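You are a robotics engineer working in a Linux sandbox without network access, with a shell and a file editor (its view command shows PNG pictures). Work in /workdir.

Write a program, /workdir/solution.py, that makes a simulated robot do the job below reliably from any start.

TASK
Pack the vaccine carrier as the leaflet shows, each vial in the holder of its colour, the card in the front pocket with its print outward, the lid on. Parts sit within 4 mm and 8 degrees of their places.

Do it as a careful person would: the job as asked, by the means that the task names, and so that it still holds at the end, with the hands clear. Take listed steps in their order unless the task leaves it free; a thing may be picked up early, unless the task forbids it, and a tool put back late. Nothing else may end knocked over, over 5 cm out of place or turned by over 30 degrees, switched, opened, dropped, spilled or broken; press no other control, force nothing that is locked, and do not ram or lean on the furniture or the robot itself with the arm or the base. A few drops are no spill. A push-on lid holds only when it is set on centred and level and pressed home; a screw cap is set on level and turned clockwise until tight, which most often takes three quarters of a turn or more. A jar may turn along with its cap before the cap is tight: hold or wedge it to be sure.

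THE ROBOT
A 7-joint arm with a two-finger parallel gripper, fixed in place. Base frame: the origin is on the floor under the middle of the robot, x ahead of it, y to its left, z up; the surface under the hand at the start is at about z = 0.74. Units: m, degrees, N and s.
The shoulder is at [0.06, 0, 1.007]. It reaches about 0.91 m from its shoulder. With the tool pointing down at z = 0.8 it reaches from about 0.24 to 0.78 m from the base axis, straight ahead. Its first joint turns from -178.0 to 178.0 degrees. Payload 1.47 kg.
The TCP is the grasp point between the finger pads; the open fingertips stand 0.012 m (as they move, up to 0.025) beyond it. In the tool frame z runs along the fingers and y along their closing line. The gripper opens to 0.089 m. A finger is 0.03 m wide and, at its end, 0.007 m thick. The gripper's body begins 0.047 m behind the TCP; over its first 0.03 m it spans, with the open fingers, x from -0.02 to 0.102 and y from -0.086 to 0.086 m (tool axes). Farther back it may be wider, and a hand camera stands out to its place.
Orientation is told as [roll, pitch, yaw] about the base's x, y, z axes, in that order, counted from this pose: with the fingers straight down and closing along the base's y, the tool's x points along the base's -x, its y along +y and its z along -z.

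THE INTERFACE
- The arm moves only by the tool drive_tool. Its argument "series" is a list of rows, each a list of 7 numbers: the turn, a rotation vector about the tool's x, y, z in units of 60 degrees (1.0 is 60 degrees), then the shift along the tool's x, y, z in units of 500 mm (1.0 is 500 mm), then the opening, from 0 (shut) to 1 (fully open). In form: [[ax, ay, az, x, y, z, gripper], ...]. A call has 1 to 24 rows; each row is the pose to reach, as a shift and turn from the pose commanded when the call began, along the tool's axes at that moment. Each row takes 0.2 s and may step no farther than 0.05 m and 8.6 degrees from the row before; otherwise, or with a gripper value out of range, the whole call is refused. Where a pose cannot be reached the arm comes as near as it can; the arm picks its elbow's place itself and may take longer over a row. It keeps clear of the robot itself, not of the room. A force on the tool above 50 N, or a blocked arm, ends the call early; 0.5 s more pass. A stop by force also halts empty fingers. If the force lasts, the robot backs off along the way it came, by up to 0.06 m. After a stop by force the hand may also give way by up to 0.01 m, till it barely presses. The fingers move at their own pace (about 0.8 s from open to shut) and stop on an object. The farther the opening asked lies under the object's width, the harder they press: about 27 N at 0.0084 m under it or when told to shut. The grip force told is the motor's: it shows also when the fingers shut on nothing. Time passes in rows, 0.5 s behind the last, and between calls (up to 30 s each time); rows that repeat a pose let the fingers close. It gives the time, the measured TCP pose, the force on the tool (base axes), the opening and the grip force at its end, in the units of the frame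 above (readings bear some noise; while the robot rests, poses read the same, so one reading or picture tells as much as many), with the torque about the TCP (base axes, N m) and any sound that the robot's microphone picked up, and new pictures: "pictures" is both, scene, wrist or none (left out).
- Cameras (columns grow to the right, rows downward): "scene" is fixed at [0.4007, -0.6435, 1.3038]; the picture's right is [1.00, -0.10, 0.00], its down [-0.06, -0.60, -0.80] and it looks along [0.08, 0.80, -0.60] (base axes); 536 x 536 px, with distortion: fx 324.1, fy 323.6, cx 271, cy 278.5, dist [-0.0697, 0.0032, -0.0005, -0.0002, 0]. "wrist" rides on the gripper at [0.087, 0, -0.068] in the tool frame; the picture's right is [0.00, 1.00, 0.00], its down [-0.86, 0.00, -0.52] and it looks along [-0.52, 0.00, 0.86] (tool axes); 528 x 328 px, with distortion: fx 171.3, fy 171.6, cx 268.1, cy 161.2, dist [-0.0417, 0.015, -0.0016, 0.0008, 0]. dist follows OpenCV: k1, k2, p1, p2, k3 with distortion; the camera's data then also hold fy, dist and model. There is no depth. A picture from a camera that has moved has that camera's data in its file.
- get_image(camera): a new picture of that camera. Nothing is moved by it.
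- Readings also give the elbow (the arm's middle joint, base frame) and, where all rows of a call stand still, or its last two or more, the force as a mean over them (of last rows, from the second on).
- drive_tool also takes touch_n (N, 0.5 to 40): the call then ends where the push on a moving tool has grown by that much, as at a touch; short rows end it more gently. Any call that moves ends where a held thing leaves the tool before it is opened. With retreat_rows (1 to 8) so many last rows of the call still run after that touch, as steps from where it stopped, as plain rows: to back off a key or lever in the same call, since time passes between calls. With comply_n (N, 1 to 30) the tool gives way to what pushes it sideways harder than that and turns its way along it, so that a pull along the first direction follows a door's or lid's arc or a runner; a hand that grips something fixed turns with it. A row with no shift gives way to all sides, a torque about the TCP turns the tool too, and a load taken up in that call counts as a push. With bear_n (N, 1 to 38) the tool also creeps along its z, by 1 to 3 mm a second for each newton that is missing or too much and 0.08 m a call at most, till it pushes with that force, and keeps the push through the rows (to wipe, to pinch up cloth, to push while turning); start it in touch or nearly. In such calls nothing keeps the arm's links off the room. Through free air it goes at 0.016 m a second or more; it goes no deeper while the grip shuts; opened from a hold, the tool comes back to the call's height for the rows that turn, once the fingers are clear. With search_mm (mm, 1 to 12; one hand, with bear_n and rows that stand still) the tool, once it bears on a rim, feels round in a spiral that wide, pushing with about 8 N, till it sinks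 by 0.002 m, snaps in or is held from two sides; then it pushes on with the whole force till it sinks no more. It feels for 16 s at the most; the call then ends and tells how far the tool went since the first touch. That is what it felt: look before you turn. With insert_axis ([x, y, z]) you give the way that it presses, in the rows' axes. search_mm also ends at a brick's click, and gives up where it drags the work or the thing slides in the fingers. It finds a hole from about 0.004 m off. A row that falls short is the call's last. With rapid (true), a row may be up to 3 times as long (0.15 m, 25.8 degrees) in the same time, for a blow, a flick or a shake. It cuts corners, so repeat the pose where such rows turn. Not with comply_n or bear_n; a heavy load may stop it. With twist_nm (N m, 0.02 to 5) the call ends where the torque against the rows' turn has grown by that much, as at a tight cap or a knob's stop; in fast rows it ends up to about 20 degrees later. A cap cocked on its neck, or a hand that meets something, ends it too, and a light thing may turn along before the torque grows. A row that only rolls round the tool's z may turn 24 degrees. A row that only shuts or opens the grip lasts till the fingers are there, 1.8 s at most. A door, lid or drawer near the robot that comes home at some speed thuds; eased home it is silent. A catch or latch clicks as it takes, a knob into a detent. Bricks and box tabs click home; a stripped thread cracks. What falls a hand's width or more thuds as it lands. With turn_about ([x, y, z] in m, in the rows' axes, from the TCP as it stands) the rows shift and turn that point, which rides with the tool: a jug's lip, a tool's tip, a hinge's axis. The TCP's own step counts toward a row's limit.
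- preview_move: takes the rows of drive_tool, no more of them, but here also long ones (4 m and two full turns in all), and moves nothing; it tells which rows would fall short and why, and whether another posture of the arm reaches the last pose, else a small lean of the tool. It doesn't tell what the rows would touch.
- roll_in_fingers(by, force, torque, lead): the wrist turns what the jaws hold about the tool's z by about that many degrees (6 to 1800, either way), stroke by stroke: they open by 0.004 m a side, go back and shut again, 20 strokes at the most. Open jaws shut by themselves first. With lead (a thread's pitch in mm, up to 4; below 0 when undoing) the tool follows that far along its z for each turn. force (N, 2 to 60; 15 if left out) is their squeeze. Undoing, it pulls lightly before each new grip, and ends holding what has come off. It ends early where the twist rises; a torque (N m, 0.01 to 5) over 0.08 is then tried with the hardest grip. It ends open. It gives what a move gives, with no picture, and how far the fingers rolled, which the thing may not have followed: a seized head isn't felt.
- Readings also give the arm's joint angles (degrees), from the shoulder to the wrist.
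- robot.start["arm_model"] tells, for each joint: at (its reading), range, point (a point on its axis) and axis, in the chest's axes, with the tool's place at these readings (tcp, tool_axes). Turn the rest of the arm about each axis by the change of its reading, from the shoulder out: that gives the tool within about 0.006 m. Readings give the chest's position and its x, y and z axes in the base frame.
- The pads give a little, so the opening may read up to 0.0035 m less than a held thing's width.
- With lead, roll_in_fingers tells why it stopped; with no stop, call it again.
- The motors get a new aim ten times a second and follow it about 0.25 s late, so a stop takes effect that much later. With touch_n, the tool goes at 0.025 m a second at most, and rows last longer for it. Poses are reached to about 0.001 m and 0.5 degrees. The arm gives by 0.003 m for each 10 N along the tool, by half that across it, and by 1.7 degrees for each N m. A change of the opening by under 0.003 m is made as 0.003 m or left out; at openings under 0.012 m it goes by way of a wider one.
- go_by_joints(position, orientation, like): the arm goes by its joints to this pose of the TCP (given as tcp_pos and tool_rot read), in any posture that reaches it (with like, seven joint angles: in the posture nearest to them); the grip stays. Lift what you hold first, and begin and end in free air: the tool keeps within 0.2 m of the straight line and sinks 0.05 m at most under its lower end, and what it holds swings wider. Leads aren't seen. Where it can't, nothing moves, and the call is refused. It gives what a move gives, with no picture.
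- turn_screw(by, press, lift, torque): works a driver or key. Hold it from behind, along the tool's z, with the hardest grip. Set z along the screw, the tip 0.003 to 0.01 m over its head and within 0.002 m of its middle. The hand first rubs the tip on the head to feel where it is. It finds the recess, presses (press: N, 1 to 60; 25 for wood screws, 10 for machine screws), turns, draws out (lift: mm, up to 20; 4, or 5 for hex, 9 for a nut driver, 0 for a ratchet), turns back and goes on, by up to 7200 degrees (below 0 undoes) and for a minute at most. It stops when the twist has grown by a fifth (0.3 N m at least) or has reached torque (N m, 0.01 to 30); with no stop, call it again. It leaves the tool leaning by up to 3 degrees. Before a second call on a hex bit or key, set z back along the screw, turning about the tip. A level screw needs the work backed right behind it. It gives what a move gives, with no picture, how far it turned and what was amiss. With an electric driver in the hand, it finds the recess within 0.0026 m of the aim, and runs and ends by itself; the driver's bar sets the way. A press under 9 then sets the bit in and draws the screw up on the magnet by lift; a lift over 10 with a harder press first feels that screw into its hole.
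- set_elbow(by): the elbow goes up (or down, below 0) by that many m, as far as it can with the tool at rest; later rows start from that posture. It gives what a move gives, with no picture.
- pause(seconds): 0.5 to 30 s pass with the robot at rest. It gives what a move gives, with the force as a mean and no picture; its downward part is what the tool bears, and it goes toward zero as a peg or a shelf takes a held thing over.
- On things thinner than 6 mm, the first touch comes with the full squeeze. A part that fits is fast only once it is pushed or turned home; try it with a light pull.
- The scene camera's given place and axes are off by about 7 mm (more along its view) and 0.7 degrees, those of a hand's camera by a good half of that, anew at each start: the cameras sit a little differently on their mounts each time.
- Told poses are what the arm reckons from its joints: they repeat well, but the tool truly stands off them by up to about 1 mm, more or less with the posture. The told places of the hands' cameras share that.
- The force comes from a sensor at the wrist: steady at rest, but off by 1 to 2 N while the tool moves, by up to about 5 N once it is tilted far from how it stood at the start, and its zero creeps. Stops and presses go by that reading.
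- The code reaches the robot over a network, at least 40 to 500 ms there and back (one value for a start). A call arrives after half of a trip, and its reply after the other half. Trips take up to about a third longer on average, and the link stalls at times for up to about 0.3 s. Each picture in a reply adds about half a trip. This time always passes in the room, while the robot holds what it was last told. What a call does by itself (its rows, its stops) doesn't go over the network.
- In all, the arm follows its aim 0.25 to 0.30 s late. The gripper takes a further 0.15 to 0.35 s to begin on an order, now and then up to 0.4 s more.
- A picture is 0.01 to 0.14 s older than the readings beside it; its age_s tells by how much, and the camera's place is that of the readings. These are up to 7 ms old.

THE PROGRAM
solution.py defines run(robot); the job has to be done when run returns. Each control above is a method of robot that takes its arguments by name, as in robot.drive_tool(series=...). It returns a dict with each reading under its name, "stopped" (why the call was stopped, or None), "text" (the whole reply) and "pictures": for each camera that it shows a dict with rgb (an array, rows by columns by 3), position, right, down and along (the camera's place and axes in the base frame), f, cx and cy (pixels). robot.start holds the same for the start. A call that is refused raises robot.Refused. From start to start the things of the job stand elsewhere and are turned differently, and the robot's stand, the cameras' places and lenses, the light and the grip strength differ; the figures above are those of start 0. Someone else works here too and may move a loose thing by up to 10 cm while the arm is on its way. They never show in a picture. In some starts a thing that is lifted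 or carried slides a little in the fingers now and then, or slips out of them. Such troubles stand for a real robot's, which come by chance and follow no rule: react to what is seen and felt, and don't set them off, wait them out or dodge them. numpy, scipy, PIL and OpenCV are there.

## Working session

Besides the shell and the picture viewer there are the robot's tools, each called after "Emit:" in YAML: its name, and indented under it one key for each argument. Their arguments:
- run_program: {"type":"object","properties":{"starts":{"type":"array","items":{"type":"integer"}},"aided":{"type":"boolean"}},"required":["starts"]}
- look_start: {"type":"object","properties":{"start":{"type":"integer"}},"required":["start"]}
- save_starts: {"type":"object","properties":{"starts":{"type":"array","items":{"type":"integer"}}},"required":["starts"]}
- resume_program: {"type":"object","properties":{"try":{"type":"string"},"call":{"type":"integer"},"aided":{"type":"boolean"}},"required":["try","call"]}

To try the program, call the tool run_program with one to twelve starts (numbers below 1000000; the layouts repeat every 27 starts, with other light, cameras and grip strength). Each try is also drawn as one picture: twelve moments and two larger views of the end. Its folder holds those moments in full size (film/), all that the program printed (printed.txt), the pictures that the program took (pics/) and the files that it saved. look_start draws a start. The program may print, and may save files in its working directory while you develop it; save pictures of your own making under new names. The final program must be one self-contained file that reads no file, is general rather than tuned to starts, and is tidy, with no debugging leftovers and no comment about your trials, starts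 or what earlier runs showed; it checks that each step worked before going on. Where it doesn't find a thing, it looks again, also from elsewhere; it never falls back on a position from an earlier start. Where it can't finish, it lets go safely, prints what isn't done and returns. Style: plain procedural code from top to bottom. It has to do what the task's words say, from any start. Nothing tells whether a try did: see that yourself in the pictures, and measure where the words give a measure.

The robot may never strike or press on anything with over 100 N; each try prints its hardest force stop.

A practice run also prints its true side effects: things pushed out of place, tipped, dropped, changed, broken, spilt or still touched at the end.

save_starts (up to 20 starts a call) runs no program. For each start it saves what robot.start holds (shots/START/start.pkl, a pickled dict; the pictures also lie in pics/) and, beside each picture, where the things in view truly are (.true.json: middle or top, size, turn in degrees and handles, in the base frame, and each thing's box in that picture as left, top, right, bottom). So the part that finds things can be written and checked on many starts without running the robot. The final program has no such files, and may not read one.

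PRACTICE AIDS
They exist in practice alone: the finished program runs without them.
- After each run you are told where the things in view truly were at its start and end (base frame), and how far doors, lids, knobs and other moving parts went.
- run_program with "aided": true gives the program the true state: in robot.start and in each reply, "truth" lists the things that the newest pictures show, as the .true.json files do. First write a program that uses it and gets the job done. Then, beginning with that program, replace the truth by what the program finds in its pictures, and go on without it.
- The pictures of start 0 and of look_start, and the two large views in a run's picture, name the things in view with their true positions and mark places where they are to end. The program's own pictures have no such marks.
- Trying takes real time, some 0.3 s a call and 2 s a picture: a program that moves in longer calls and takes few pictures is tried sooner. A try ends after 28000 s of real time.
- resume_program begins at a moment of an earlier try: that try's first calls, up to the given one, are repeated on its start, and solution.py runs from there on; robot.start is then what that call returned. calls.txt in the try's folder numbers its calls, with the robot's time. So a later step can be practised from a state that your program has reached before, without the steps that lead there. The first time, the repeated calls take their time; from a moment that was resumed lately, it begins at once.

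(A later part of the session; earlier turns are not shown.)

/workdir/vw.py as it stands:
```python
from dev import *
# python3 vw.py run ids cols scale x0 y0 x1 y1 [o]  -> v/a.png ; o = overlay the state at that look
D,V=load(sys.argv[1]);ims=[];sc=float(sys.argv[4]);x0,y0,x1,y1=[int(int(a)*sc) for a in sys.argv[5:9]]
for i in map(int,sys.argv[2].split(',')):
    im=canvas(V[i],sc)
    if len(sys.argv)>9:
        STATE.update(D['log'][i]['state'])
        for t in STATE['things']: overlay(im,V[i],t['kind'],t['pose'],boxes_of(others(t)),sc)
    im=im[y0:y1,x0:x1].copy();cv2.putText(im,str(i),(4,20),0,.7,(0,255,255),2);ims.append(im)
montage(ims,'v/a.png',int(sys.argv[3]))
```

View /workdir/start0/pics/000_scene.png

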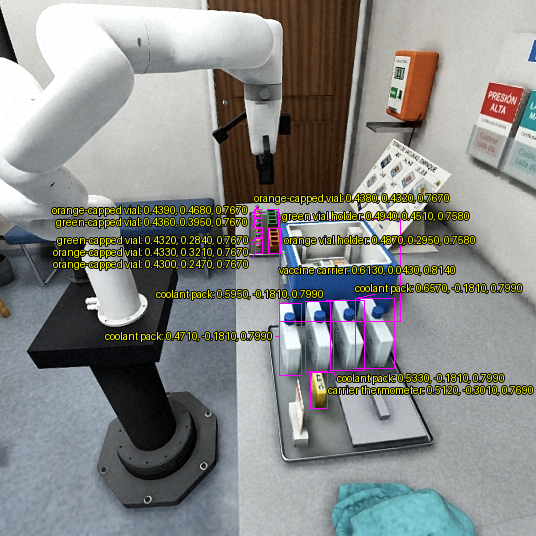

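```bash
cd /workdir && grep -n -B25 -A8 "row 11" runs/039_start1005/dbg.txt | cut -c1-220 | head -120
```

```text
17-  search green holder [7, 6] 
18-  search orange holder [7, 6] 
19-  search green vial [7, 6] 
20-  search orange vial [7, 6] 
21-  search thermometer [7, 6] (0.5239 -0.1064 0.7431 y166.8 t0.0) e0.79 c1.00 n100
22-  search card [7, 6] (0.4647 -0.1642 0.7429 y-1.0 t0.0) e0.83 c1.00 n78
23-  search cover [7, 6] (0.6193 -0.1453 0.7430 y-0.1 t0.0) e0.81 c1.00 n149
24-  search lid [8, 9] (0.6613 0.5305 0.7404 y177.6 t0.0) e0.98 c1.00 n172
25-  search green holder [8, 9] (0.4817 0.6383 0.7440 y-0.1 t0.0) e0.99 c0.95 n132
26-  search orange holder [8, 9] (0.4816 0.4824 0.7438 y-0.1 t0.0) e1.00 c0.86 n132
27-  search green vial [8, 9] (0.4265 0.6908 0.7434 y0.0 t0.0) e0.81 c1.00 n95; (0.4270 0.5790 0.7454 y0.0 t0.0) e0.80 c1.00 n86; (0.4269 0.5428 0.7458 y0.0 t0.0) e0.79 c1.00 n85; (0.4260 0.4683 0.7433 y0.0 t0.0) e0.76 c
28-  search orange vial [8, 9] (0.4270 0.6528 0.7451 y0.0 t0.0) e0.80 c1.00 n90; (0.4263 0.4316 0.7444 y0.0 t0.0) e0.78 c1.00 n92; (0.4270 0.6161 0.7455 y0.0 t0.0) e0.76 c1.00 n86; (0.4267 0.5058 0.7456 y0.0 t0.0) e0.70 
29-PLAN orange holder effort 5.3 [0.482, 0.48, 0.783, 269.885, 5.0, 0.0] [0.644, 0.238, 0.823, 268.73, 4.993, 3.011]
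30-LOOK 10 pick/watch call 25 [0.482, 0.44, 0.914, 269.8, 5.2, -0.1] q [21, 30, 30, 91, -13, 60, -36]
31-  fit refit orange holder [10] (0.4820 0.4819 0.7428 y-0.1 t0.0) e0.99 c1.00 n80 d [0.4, -0.6, -1.0] [0.0, 0.0, 0.0]
32-LOOK 11 pick call 30 [0.483, 0.48, 0.817, 269.8, 4.8, 0.3] q [28, 43, 26, 87, -19, 51, -31]
33-  fit pick orange holder [11] (0.4817 0.4817 0.7437 y-0.2 t0.0) e0.95 c1.00 n76 d [-0.3, -0.2, 0.9] [0.0, 0.0, -0.1]
34-  fit refit orange holder [10, 11] (0.4818 0.4819 0.7439 y-0.2 t0.0) e0.96 c1.00 n156 d [-0.2, -0.0, 1.1] [0.0, 0.0, -0.0]
35-  drive 32 {'touch_n': 4} t 83.3 stop  err 0.0006 [0.4821, 0.4802, 0.7832] F [-0.2, 0.1, -0.1] w 0.0473 
36-PICKED orange holder 0.0335 26.3 [0.1, 0.0, -0.8]
37-LOOK 12 put/line_up call 37 [0.644, 0.238, 0.941, 268.8, 4.9, 3.1] q [3, 31, 24, 83, -10, 64, -61]
38-  TRUTH orange holder orange vial holder tool-frame diff [-0.0, -0.2, -0.1] tilt 3 w 0.0335
39-  fit fit_held orange holder [12] (0.6458 0.2398 0.9021 y-1.6 t3.0) e0.92 c1.00 n65 d [-0.1, -0.2, 0.2] [-0.1, -0.2, -0.1]
40-  fit track_carrier carrier [12] (0.6101 0.2411 0.7401 y-1.5 t0.0) e1.00 c1.00 n84 d [0.2, -0.3, 0.1] [0.0, 0.0, 0.0]
41-  drive 41 {'touch_n': 3.5} t 104.1 stop  err 0.0003 [0.6443, 0.2386, 0.8313] F [0.1, -0.2, -0.5] w 0.0335 
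42:  drive 42 {'touch_n': 3.5} t 107.3 stop stopped in row 11: the force on the tool changed by as much  err 0.0068 [0.6446, 0.2392, 0.8252] F [-0.1, -0.4, 0.2] w 0.0335 
43-LOWERED orange holder True (0, 0) depth 1.7 [-0.1, -0.4, 0.2] (0.0369 0.0008 0.0457 y-0.0 t3.2)
44-LOOK 13 seated call 46 [0.643, 0.239, 0.939, 268.8, 4.9, 3.5] q [3, 30, 24, 84, -10, 63, -61]
45-  fit track_carrier carrier [13] (0.6098 0.2411 0.7402 y-1.5 t0.0) e1.00 c1.00 n93 d [-0.2, 0.0, 0.1] [0.0, 0.0, -0.0]
46-  fit seated orange holder [13] (0.6448 0.2404 0.7841 y-1.7 t0.3) e0.97 c1.00 n76 d [-1.1, 0.2, -0.1] [-0.2, 0.2, -0.1]
47-  fit refit orange holder [13] (0.6448 0.2405 0.7842 y-1.7 t0.0) e0.97 c1.00 n76 d [-1.0, 0.4, 0.0] [0.0, 0.0, -0.1]
48-SEATED orange holder True true-wanted [-0.9, 0.8, 0.8] tilt 0
49-PLAN green holder effort 9.4 [0.482, 0.63, 0.786, 269.92, 20.0, 0.0] [0.576, 0.234, 0.826, 267.393, 19.971, -3.192]
50-LOOK 14 pick/watch call 49 [0.482, 0.561, 0.898, 269.8, 20.1, -0.2] q [29, 42, 30, 79, -9, 47, -36]
51-  fit refit green holder [14] (0.4818 0.6382 0.7427 y-0.3 t0.0) e0.97 c1.00 n80 d [0.1, -0.1, -1.3] [0.0, 0.0, -0.2]
52-LOOK 15 pick call 54 [0.482, 0.63, 0.819, 269.5, 19.9, 0.2] q [40, 60, 26, 59, -13, 47, -32]
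53-  fit pick green holder [15] (0.4818 0.6376 0.7432 y-0.0 t0.0) e0.86 c1.00 n80 d [0.0, -0.7, 0.5] [0.0, 0.0, 0.3]
54-  fit refit green holder [14, 15] (0.4817 0.6379 0.7437 y-0.1 t0.0) e0.91 c1.00 n160 d [-0.0, -0.3, 1.1] [0.0, 0.0, 0.1]
55-  drive 56 {'touch_n': 4} t 136.2 stop  err 0.0001 [0.4818, 0.6295, 0.7855] F [0.2, -0.4, -0.1] w 0.0476 
56-PICKED green holder 0.0335 25.6 [0.1, -0.2, -0.2]
57-LOOK 16 put/line_up call 61 [0.576, 0.234, 0.943, 267.5, 20.1, -3.3] q [-10, 19, 31, 103, 12, 57, -75]
58-  TRUTH green holder green vial holder tool-frame diff [-0.5, -0.3, 0.3] tilt 3 w 0.0335
59-  fit fit_held green holder [16] (0.5734 0.2424 0.9015 y-1.3 t3.2) e0.74 c0.91 n69 d [-0.2, -0.0, 0.1] [0.1, -0.1, 0.1]
60-  fit track_carrier carrier [16] (0.6101 0.2412 0.7403 y-1.5 t0.0) e1.00 c1.00 n88 d [0.2, 0.1, 0.1] [0.0, 0.0, 0.0]
61-  drive 65 {'touch_n': 3.5} t 157.8 stop  err 0.0006 [0.5756, 0.2342, 0.834] F [0.2, -0.5, -0.4] w 0.0335 
62:  drive 66 {'touch_n': 3.5} t 160.9 stop stopped in row 11: the force on the tool changed by as much  err 0.0063 [0.5762, 0.2335, 0.8275] F [0.4, 0.1, 0.4] w 0.0335 
63-LOWERED green holder True (0, 0) depth 1.3 [0.4, 0.1, 0.4] (-0.0357 -0.0001 0.0453 y-0.3 t2.9)
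64-LOOK 17 seated call 70 [0.577, 0.234, 0.941, 267.3, 19.9, -2.8] q [-12, 19, 34, 103, 11, 56, -74]
65-  fit track_carrier carrier [17] (0.6091 0.2409 0.7403 y-1.6 t0.0) e1.00 c1.00 n84 d [-1.0, -0.3, 0.1] [0.0, 0.0, -0.1]
66-  fit seated green holder [17] (0.5730 0.2418 0.7848 y-1.9 t0.5) e1.00 c1.00 n80 d [-0.1, -0.2, 0.5] [-0.5, 0.0, -0.2]
67-  fit refit green holder [17] (0.5730 0.2419 0.7844 y-1.9 t0.0) e0.97 c1.00 n80 d [-0.1, -0.1, 0.1] [0.0, 0.0, -0.2]
68-SEATED green holder True true-wanted [0.9, 0.1, 0.7] tilt 0
69-PLAN orange vial effort 0.6 [0.426, 0.427, 0.808, 270.0, 10.0, 0.0] [0.639, 0.196, 0.852, 148.244, 10.0, 0.0]
70-LOOK 18 pick/watch call 73 [0.426, 0.377, 0.929, 270.0, 10.3, 0.1] q [5, 10, 40, 116, 1, 49, -46]
71-  fit refit orange vial [18] (0.4265 0.4314 0.7446 y0.0 t0.0) e0.84 c1.00 n32 d [0.2, -0.2, 0.3] [0.0, 0.0, 0.0]
72-LOOK 19 pick call 78 [0.426, 0.427, 0.843, 270.0, 10.2, 0.0] q [14, 26, 36, 113, -12, 39, -35]
73-  fit pick orange vial [19] (0.4269 0.4308 0.7438 y0.0 t0.0) e0.87 c1.00 n47 d [0.4, -0.5, -0.9] [0.0, 0.0, 0.0]
74-  fit refit orange vial [18, 19] (0.4268 0.4312 0.7447 y0.0 t0.0) e0.87 c1.00 n79 d [0.2, -0.1, 0.0] [0.0, 0.0, 0.0]
75-  drive 80 {'touch_n': 4} t 187.4 stop  err 0.0007 [0.4273, 0.4265, 0.8086] F [-0.2, -0.2, -0.1] w 0.0307 
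76-PICKED orange vial 0.0172 26.3 [0.1, -0.2, -0.4]
77-LOOK 20 put/line_up call 85 [0.638, 0.196, 0.966, 148.0, 9.7, 0.0] q [12, 23, 12, 88, -14, 64, 60]
78-  TRUTH orange vial orange-capped vial tool-frame diff [-0.3, -0.6, 0.5] tilt 1 w 0.0172
79-  fit track_carrier carrier [20] (0.6091 0.2414 0.7404 y-1.6 t0.0) e0.98 c1.00 n82 d [0.1, 0.5, 0.0] [0.0, 0.0, 0.0]
80-LOOK 21 put/line_up call 88 [0.638, 0.196, 0.89, 148.0, 9.9, 0.0] q [10, 27, 13, 95, -18, 53, 64]
81-  TRUTH orange vial orange-capped vial tool-frame diff [0.2, -0.3, 0.7] tilt 1 w 0.0172
82-  fit refit orange holder [21] (0.6440 0.2417 0.7845 y-1.6 t0.0) e1.00 c1.00 n44 d [-0.1, 0.9, 0.1] [0.0, 0.0, 0.1]
83-  drive 90 {'touch_n': 3.5} t 211.4 stop  err 0.0002 [0.6387, 0.1978, 0.8604] F [0.2, 0.0, -0.2] w 0.0172 
84:  drive 91 {'touch_n': 3.5} t 214.6 stop stopped in row 11: the force on the tool changed by as much  err 0.0061 [0.6392, 0.1978, 0.8535] F [0.1, -0.1, 0.6] w 0.0172 
85-LOWERED orange vial True (0, 0) depth 1.1 [0.1, -0.1, 0.6] (0.0008 -0.0459 0.0051 y-119.8 t0.4)
86-LOOK 22 seated call 95 [0.639, 0.197, 0.94, 148.2, 9.7, -0.5] q [10, 24, 13, 91, -15, 59, 61]
87-  fit track_carrier carrier [22] (0.6092 0.2413 0.7404 y-1.6 t0.0) e0.95 c1.00 n74 d [0.0, -0.1, 0.0] [0.0, 0.0, 0.0]
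88-  fit seated orange vial [22] (0.6428 0.1965 0.7887 y-1.6 t0.7) e0.79 c1.00 n28 d [-0.0, 1.4, 0.1] [0.3, 0.6, -0.0]
89-SEATED orange vial True true-wanted [1.2, 0.9, -0.0] tilt 0
90-PLAN orange vial effort 1.0 [0.427, 0.501, 0.809, 270.0, 10.0, 0.0] [0.644, 0.222, 0.852, 268.37, 10.0, 0.0]
91-LOOK 23 pick/watch call 98 [0.426, 0.452, 0.931, 269.9, 10.2, -0.2] q [12, 23, 42, 102, -10, 53, -33]
92-  fit refit orange vial [23] (0.4268 0.5053 0.7460 y0.0 t0.0) e0.81 c1.00 n32 d [0.1, -0.5, 0.4] [0.0, 0.0, 0.0]
--
200-  fit pick green vial [49] (0.4272 0.5794 0.7447 y0.0 t0.0) e0.60 c1.00 n47 d [0.6, -0.1, -0.6] [0.0, 0.0, 0.0]
201-  fit refit green vial [48, 49] (0.4269 0.5792 0.7440 y0.0 t0.0) e0.70 c1.00 n82 d [0.3, -0.2, -1.3] [0.0, 0.0, 0.0]
202-  drive 230 {'touch_n': 4} t 506.4 stop  err 0.0001 [0.4247, 0.5755, 0.8077] F [0.1, -0.5, 0.0] w 0.0304 
203-PICKED green vial 0.0179 26.2 [0.0, -0.4, -0.4]
204-LOOK 50 put/line_up call 235 [0.573, 0.253, 0.965, 267.6, 9.9, 0.1] q [-9, 20, 38, 98, -4, 61, -60]
205-  TRUTH green vial green-capped vial tool-frame diff [-0.4, 0.6, -0.3] tilt 1 w 0.0179
206-  fit track_carrier carrier [50] (0.6088 0.2409 0.7405 y-1.6 t0.0) e1.00 c1.00 n87 d [-0.5, -0.3, 0.0] [0.0, 0.0, -0.0]
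207-LOOK 51 put/line_up call 238 [0.573, 0.252, 0.89, 267.5, 9.9, 0.0] q [-8, 25, 35, 104, -7, 51, -59]
208-  TRUTH green vial green-capped vial tool-frame diff [-0.6, 0.4, -0.4] tilt 1 w 0.0179
209-  fit refit green holder [51] (0.5730 0.2416 0.7847 y-2.2 t0.0) e0.85 c1.00 n27 d [0.4, 0.0, -0.0] [0.0, 0.0, -0.1]
210-  drive 240 {'touch_n': 3.5} t 528.9 stop  err 0.0007 [0.5736, 0.2535, 0.8604] F [0.2, -0.4, -0.1] w 0.0179 
211-  drive 241 {'touch_n': 3.5} t 531.9 stop stopped in row 10: the force on the tool changed by as much  err 0.0053 [0.5738, 0.2533, 0.8528] F [0.1, -0.6, 0.5] w 0.0179 
212-LOWERED green vial True (0, 0) depth 0.3 [0.1, -0.6, 0.5] (0.0003 0.0160 0.0043 y30.2 t0.0)
213-LOOK 52 seated call 245 [0.574, 0.253, 0.94, 267.5, 9.9, -0.1] q [-8, 21, 36, 100, -4, 58, -60]
214-  fit track_carrier carrier [52] (0.6088 0.2410 0.7405 y-1.6 t0.0) e1.00 c1.00 n88 d [-0.1, 0.1, -0.0] [0.0, 0.0, -0.0]
215-  fit seated green vial [52] (0.5739 0.2563 0.7891 y-2.2 t0.7) e0.89 c1.00 n27 d [0.4, -0.8, 0.5] [-0.2, -0.6, -0.0]
216-SEATED green vial True true-wanted [0.4, -0.1, -0.1] tilt 0
217-PLAN green vial effort 3.5 [0.421, 0.682, 0.805, 240.0, 25.0, 0.0] [0.574, 0.278, 0.85, 267.81, 25.0, -0.0]
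218-LOOK 53 pick/watch call 248 [0.382, 0.615, 0.909, 239.9, 25.0, 0.2] q [42, 34, 25, 93, -26, 33, 19]
219-  fit refit green vial [53] (0.4265 0.6900 0.7423 y0.0 t0.0) e0.72 c1.00 n47 d [-0.0, -0.7, -1.1] [0.0, 0.0, 0.0]
220-LOOK 54 pick call 253 [0.421, 0.681, 0.839, 239.8, 25.1, -0.5] q [49, 55, 21, 68, -27, 36, 16]
221-  fit pick green vial [54] (0.4269 0.6894 0.7424 y0.0 t0.0) e0.30 c1.00 n44 d [0.4, -0.7, 0.1] [0.0, 0.0, 0.0]
222-PRINT Setback: the green vial is not where it was.
223-LOOK 55 next_part/survey/views_from/watch call 256 [0.388, 0.619, 0.946, 242.0, 19.9, 0.2] q [41, 36, 29, 82, -22, 48, 12]
224-  drive 257 {} t 559.3 stop  err 0.2027 [0.3885, 0.6186, 0.9462] F [0.2, -0.7, 0.0] w 0.0307 [40.8, 35.7, 28.7, 81.7, -22.5, 47.6, 12.5]
225:PRINT Setback: row 11 steps farther than a row can; nothing moved.
226-LOOK 56 next_part/survey/views_from/watch call 260 [0.308, -0.076, 1.028, 105.3, 10.2, -0.1] q [-2, -49, -5, 147, -13, 79, 72]
227-LOOK 57 next_part/survey/views_from/watch call 262 [0.503, -0.05, 1.015, 173.7, 19.6, 0.1] q [20, -22, -24, 135, -14, 46, 10]
228-LOOK 58 next_part/survey/views_from/watch call 264 [0.413, 0.548, 1.016, 237.2, 20.1, 0.1] q [54, 20, 4, 90, -2, 50, 1]
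229-LOOK 59 next_part/survey/views_from/watch call 266 [0.55, 0.449, 1.007, 222.7, 25.0, -0.0] q [44, 19, -2, 94, 1, 41, -1]
230-  search green vial [57, 56] 
231-  search green vial [58, 59] (0.4268 0.6908 0.7430 y0.0 t0.0) e0.80 c1.00 n95
232-PLAN green vial effort 3.5 [0.421, 0.682, 0.805, 240.0, 25.0, 0.0] [0.574, 0.278, 0.85, 267.81, 25.0, -0.0]
233-LOOK 60 pick/watch call 269 [0.384, 0.615, 0.91, 239.9, 25.2, 0.1] q [58, 31, 5, 94, -7, 30, 7]
234-  fit refit green vial [60] (0.4268 0.6901 0.7421 y0.0 t0.0) e0.74 c1.00 n47 d [0.0, -0.8, -0.9] [0.0, 0.0, 0.0]
235-LOOK 61 pick call 274 [0.422, 0.681, 0.839, 240.4, 24.9, 0.1] q [59, 53, 5, 68, -8, 34, 6]
236-  fit pick green vial [61] (0.4272 0.6891 0.7419 y0.0 t0.0) e0.27 c1.00 n44 d [0.5, -1.0, -0.2] [0.0, 0.0, 0.0]
237-PRINT Setback: the green vial is not where it was.
238-LOOK 62 next_part/survey/views_from/watch call 277 [0.389, 0.619, 0.946, 241.9, 20.1, -0.1] q [58, 33, 5, 82, -4, 45, 2]
239-  drive 278 {} t 602.1 stop  err 0.2025 [0.3888, 0.6194, 0.9456] F [0.2, -0.9, 0.1] w 0.0307 [58.1, 32.7, 5.2, 82.4, -3.8, 45.0, 2.3]
240:PRINT Setback: row 11 steps farther than a row can; nothing moved.
241-LOOK 63 next_part/survey/views_from/watch call 281 [0.307, -0.076, 1.027, 105.7, 10.1, -0.1] q [22, -54, -20, 146, -26, 85, 86]
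242-LOOK 64 next_part/survey/views_from/watch call 283 [0.503, -0.05, 1.015, 173.2, 19.7, 0.2] q [51, -33, -50, 134, -36, 53, 27]
```

```bash
cd /workdir && python3 vw.py 039_start1005 49,53,54,61 2 4 170 60 370 230 o && cp v/a.png v/b.png; python3 vw.py 039_start1031 21,22,23,24 2 1.8 0 0 528 328; grep -n "PRINT\|LOOK 2[0-9] " runs/039_start1031/dbg.txt | cut -c1-200 | head -30; sed -n 242,275p runs/039_start1005/dbg.txt | cut -c1-200
```

```text
37:PRINT Setback: the orange holder slipped out of the fingers.
65:LOOK 20 pick call 74 [0.541, 0.459, 0.818, 85.5, 4.9, -0.0] q [38, 52, 11, 64, -13, 69, 145]
70:PRINT Setback: the green holder slipped out of the fingers.
71:LOOK 21 next_part/survey/views_from/watch call 82 [0.484, 0.401, 0.946, 223.5, 20.1, 0.2] q [13, 12, 32, 115, -11, 35, 8]
72:LOOK 22 next_part/survey/views_from/watch call 84 [0.374, 0.472, 0.958, 161.9, 9.8, 0.1] q [37, 19, 27, 96, -20, 66, 89]
73:LOOK 23 next_part/survey/views_from/watch call 86 [0.57, 0.415, 0.957, 303.1, 10.0, -0.1] q [11, 47, 46, 62, -22, 80, -74]
75:LOOK 24 next_part/survey/views_from/watch call 89 [0.372, -0.266, 1.026, 85.0, 9.6, -0.1] q [-77, -22, 36, 126, 6, 66, 50]
76:LOOK 25 next_part/survey/views_from/watch call 91 [0.56, -0.216, 1.015, 156.7, 20.1, 0.2] q [-62, -2, 38, 117, 1, 44, -1]
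77:LOOK 26 next_part/survey/views_from/watch call 93 [0.448, 0.37, 1.016, 223.6, 20.0, 0.3] q [-38, -14, 77, 118, 19, 46, -14]
78:LOOK 27 next_part/survey/views_from/watch call 95 [0.585, 0.279, 1.006, 208.0, 25.0, -0.3] q [-86, -17, 108, 111, 27, 40, -18]
82:LOOK 28 next_part/survey/views_from/watch call 98 [0.582, -0.299, 0.985, 150.3, 34.9, 0.1] q [-8, 6, -22, 122, 6, 17, -4]
83:LOOK 29 next_part/survey/views_from/watch call 100 [0.332, -0.387, 1.03, 83.4, 5.2, 0.0] q [-17, -5, -35, 112, -7, 68, 47]
89:PRINT Setback: no green holder is to be seen.
104:PRINT Setback: no green holder is to be seen.
119:PRINT Setback: no green holder is to be seen.
134:PRINT Setback: no green holder is to be seen.
150:PRINT Setback: no green holder is to be seen.
164:PRINT Setback: no green holder is to be seen.
165:PRINT Not done: green holder, orange vial, orange vial, orange vial, orange vial, green vial, green vial, green vial, green vial, thermometer, pack, pack, pack, pack, cover, card, lid.
LOOK 64 next_part/survey/views_from/watch call 283 [0.503, -0.05, 1.015, 173.2, 19.7, 0.2] q [51, -33, -50, 134, -36, 53, 27]
LOOK 65 next_part/survey/views_from/watch call 285 [0.41, 0.548, 1.017, 237.4, 20.0, -0.1] q [84, 22, -32, 90, 16, 51, -9]
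LOOK 66 next_part/survey/views_from/watch call 287 [0.55, 0.448, 1.008, 222.6, 25.2, -0.2] q [74, 23, -37, 94, 21, 43, -13]
  search green vial [64, 63] 
  search green vial [65, 66] (0.4261 0.6910 0.7427 y0.0 t0.0) e0.79 c1.00 n92
PLAN green vial effort 3.5 [0.421, 0.682, 0.804, 240.0, 25.0, 0.0] [0.574, 0.278, 0.85, 267.81, 25.0, -0.0]
LOOK 67 pick/watch call 290 [0.382, 0.615, 0.909, 240.0, 24.9, 0.2] q [84, 34, -26, 93, 22, 33, -11]
  fit refit green vial [67] (0.4266 0.6901 0.7423 y0.0 t0.0) e0.80 c1.00 n44 d [0.5, -1.0, -0.4] [0.0, 0.0, 0.0]
LOOK 68 pick call 295 [0.422, 0.681, 0.839, 239.9, 25.1, 0.0] q [76, 55, -22, 68, 26, 36, -10]
  fit pick green vial [68] (0.4268 0.6892 0.7426 y0.0 t0.0) e0.36 c1.00 n44 d [0.2, -0.8, 0.3] [0.0, 0.0, 0.0]
  fit refit green vial [67, 68] (0.4266 0.6898 0.7432 y0.0 t0.0) e0.55 c1.00 n88 d [-0.0, -0.3, 0.9] [0.0, 0.0, 0.0]
  drive 297 {'touch_n': 4} t 644.3 stop  err 0.0003 [0.4215, 0.6808, 0.8048] F [0.1, -0.9, -0.5] w 0.0307 
PICKED green vial 0.0179 25.9 [0.4, -0.8, -0.6]
LOOK 69 put/line_up call 302 [0.575, 0.278, 0.963, 267.5, 25.0, -0.2] q [43, 17, -25, 102, 36, 58, -86]
  TRUTH green vial green-capped vial tool-frame diff [0.5, 0.5, -1.8] tilt 2 w 0.0179
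  fit track_carrier carrier [69] (0.6091 0.2413 0.7405 y-1.6 t0.0) e1.00 c1.00 n74 d [0.3, 0.4, -0.0] [0.0, 0.0, 0.0]
LOOK 70 put/line_up call 305 [0.574, 0.278, 0.888, 267.5, 24.9, -0.3] q [41, 22, -22, 107, 42, 50, -93]
  TRUTH green vial green-capped vial tool-frame diff [1.2, 0.8, -0.8] tilt 2 w 0.0179
  fit refit green holder [70] (0.5736 0.2418 0.7846 y-2.0 t0.0) e0.80 c1.00 n5 d [0.3, -0.2, 0.0] [0.0, 0.0, 0.2]
  drive 307 {'touch_n': 3.5} t 667.1 stop  err 0.0003 [0.5747, 0.2781, 0.8584] F [0.2, -0.8, -0.4] w 0.0179 
  drive 308 {'touch_n': 3.5} t 670.7 stop stopped in row 13: the force on the tool changed by as much  err 0.0043 [0.575, 0.2779, 0.8494] F [0.0, -0.9, 0.3] w 0.0179 
LOWERED green vial True (0, 0) depth -0.8 [0.0, -0.9, 0.3] (0.0002 0.0463 0.0032 y29.9 t0.1)
LOOK 71 seated call 312 [0.575, 0.277, 0.943, 267.5, 24.9, -0.3] q [42, 18, -24, 104, 37, 56, -88]
  fit track_carrier carrier [71] (0.6091 0.2411 0.7405 y-1.6 t0.0) e1.00 c1.00 n70 d [-0.0, -0.3, -0.0] [0.0, 0.0, -0.0]
  fit seated green vial [71] (0.5761 0.2891 0.7882 y-2.2 t0.4) e0.88 c1.00 n26 d [1.0, 0.9, -0.4] [0.4, 0.1, 0.0]
SEATED green vial True true-wanted [1.9, 0.8, -0.1] tilt 0
PLAN thermometer effort 5.6 [0.525, -0.102, 0.802, 76.83, 10.0, 0.0] [0.609, 0.237, 0.843, 268.378, 10.0, -0.0]
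LOOK 72 pick/watch call 316 [0.536, -0.054, 0.93, 76.6, 10.0, 0.1] q [43, 8, -47, 117, -5, 60, 102]
  fit refit thermometer [72] (0.5241 -0.1066 0.7430 y166.9 t0.0) e0.98 c1.00 n50 d [-0.2, 0.1, -0.1] [0.0, 0.0, 0.0]
LOOK 73 pick call 321 [0.524, -0.102, 0.836, 77.1, 10.0, 0.3] q [34, 17, -45, 125, 3, 44, 92]
  fit pick thermometer [73] (0.5237 -0.1065 0.7443 y166.8 t0.0) e0.98 c1.00 n50 d [0.4, 0.0, 1.3] [0.0, 0.0, -0.1]
  fit refit thermometer [72, 73] (0.5237 -0.1066 0.7443 y166.8 t0.0) e0.91 c1.00 n100 d [0.3, 0.1, 1.3] [0.0, 0.0, -0.1]
  drive 323 {'touch_n': 4} t 703.0 stop  err 0.0005 [0.5246, -0.1029, 0.8028] F [0.0, -0.8, 0.0] w 0.0317 
PICKED thermometer 0.0179 26.1 [0.1, -0.7, -0.4]
```

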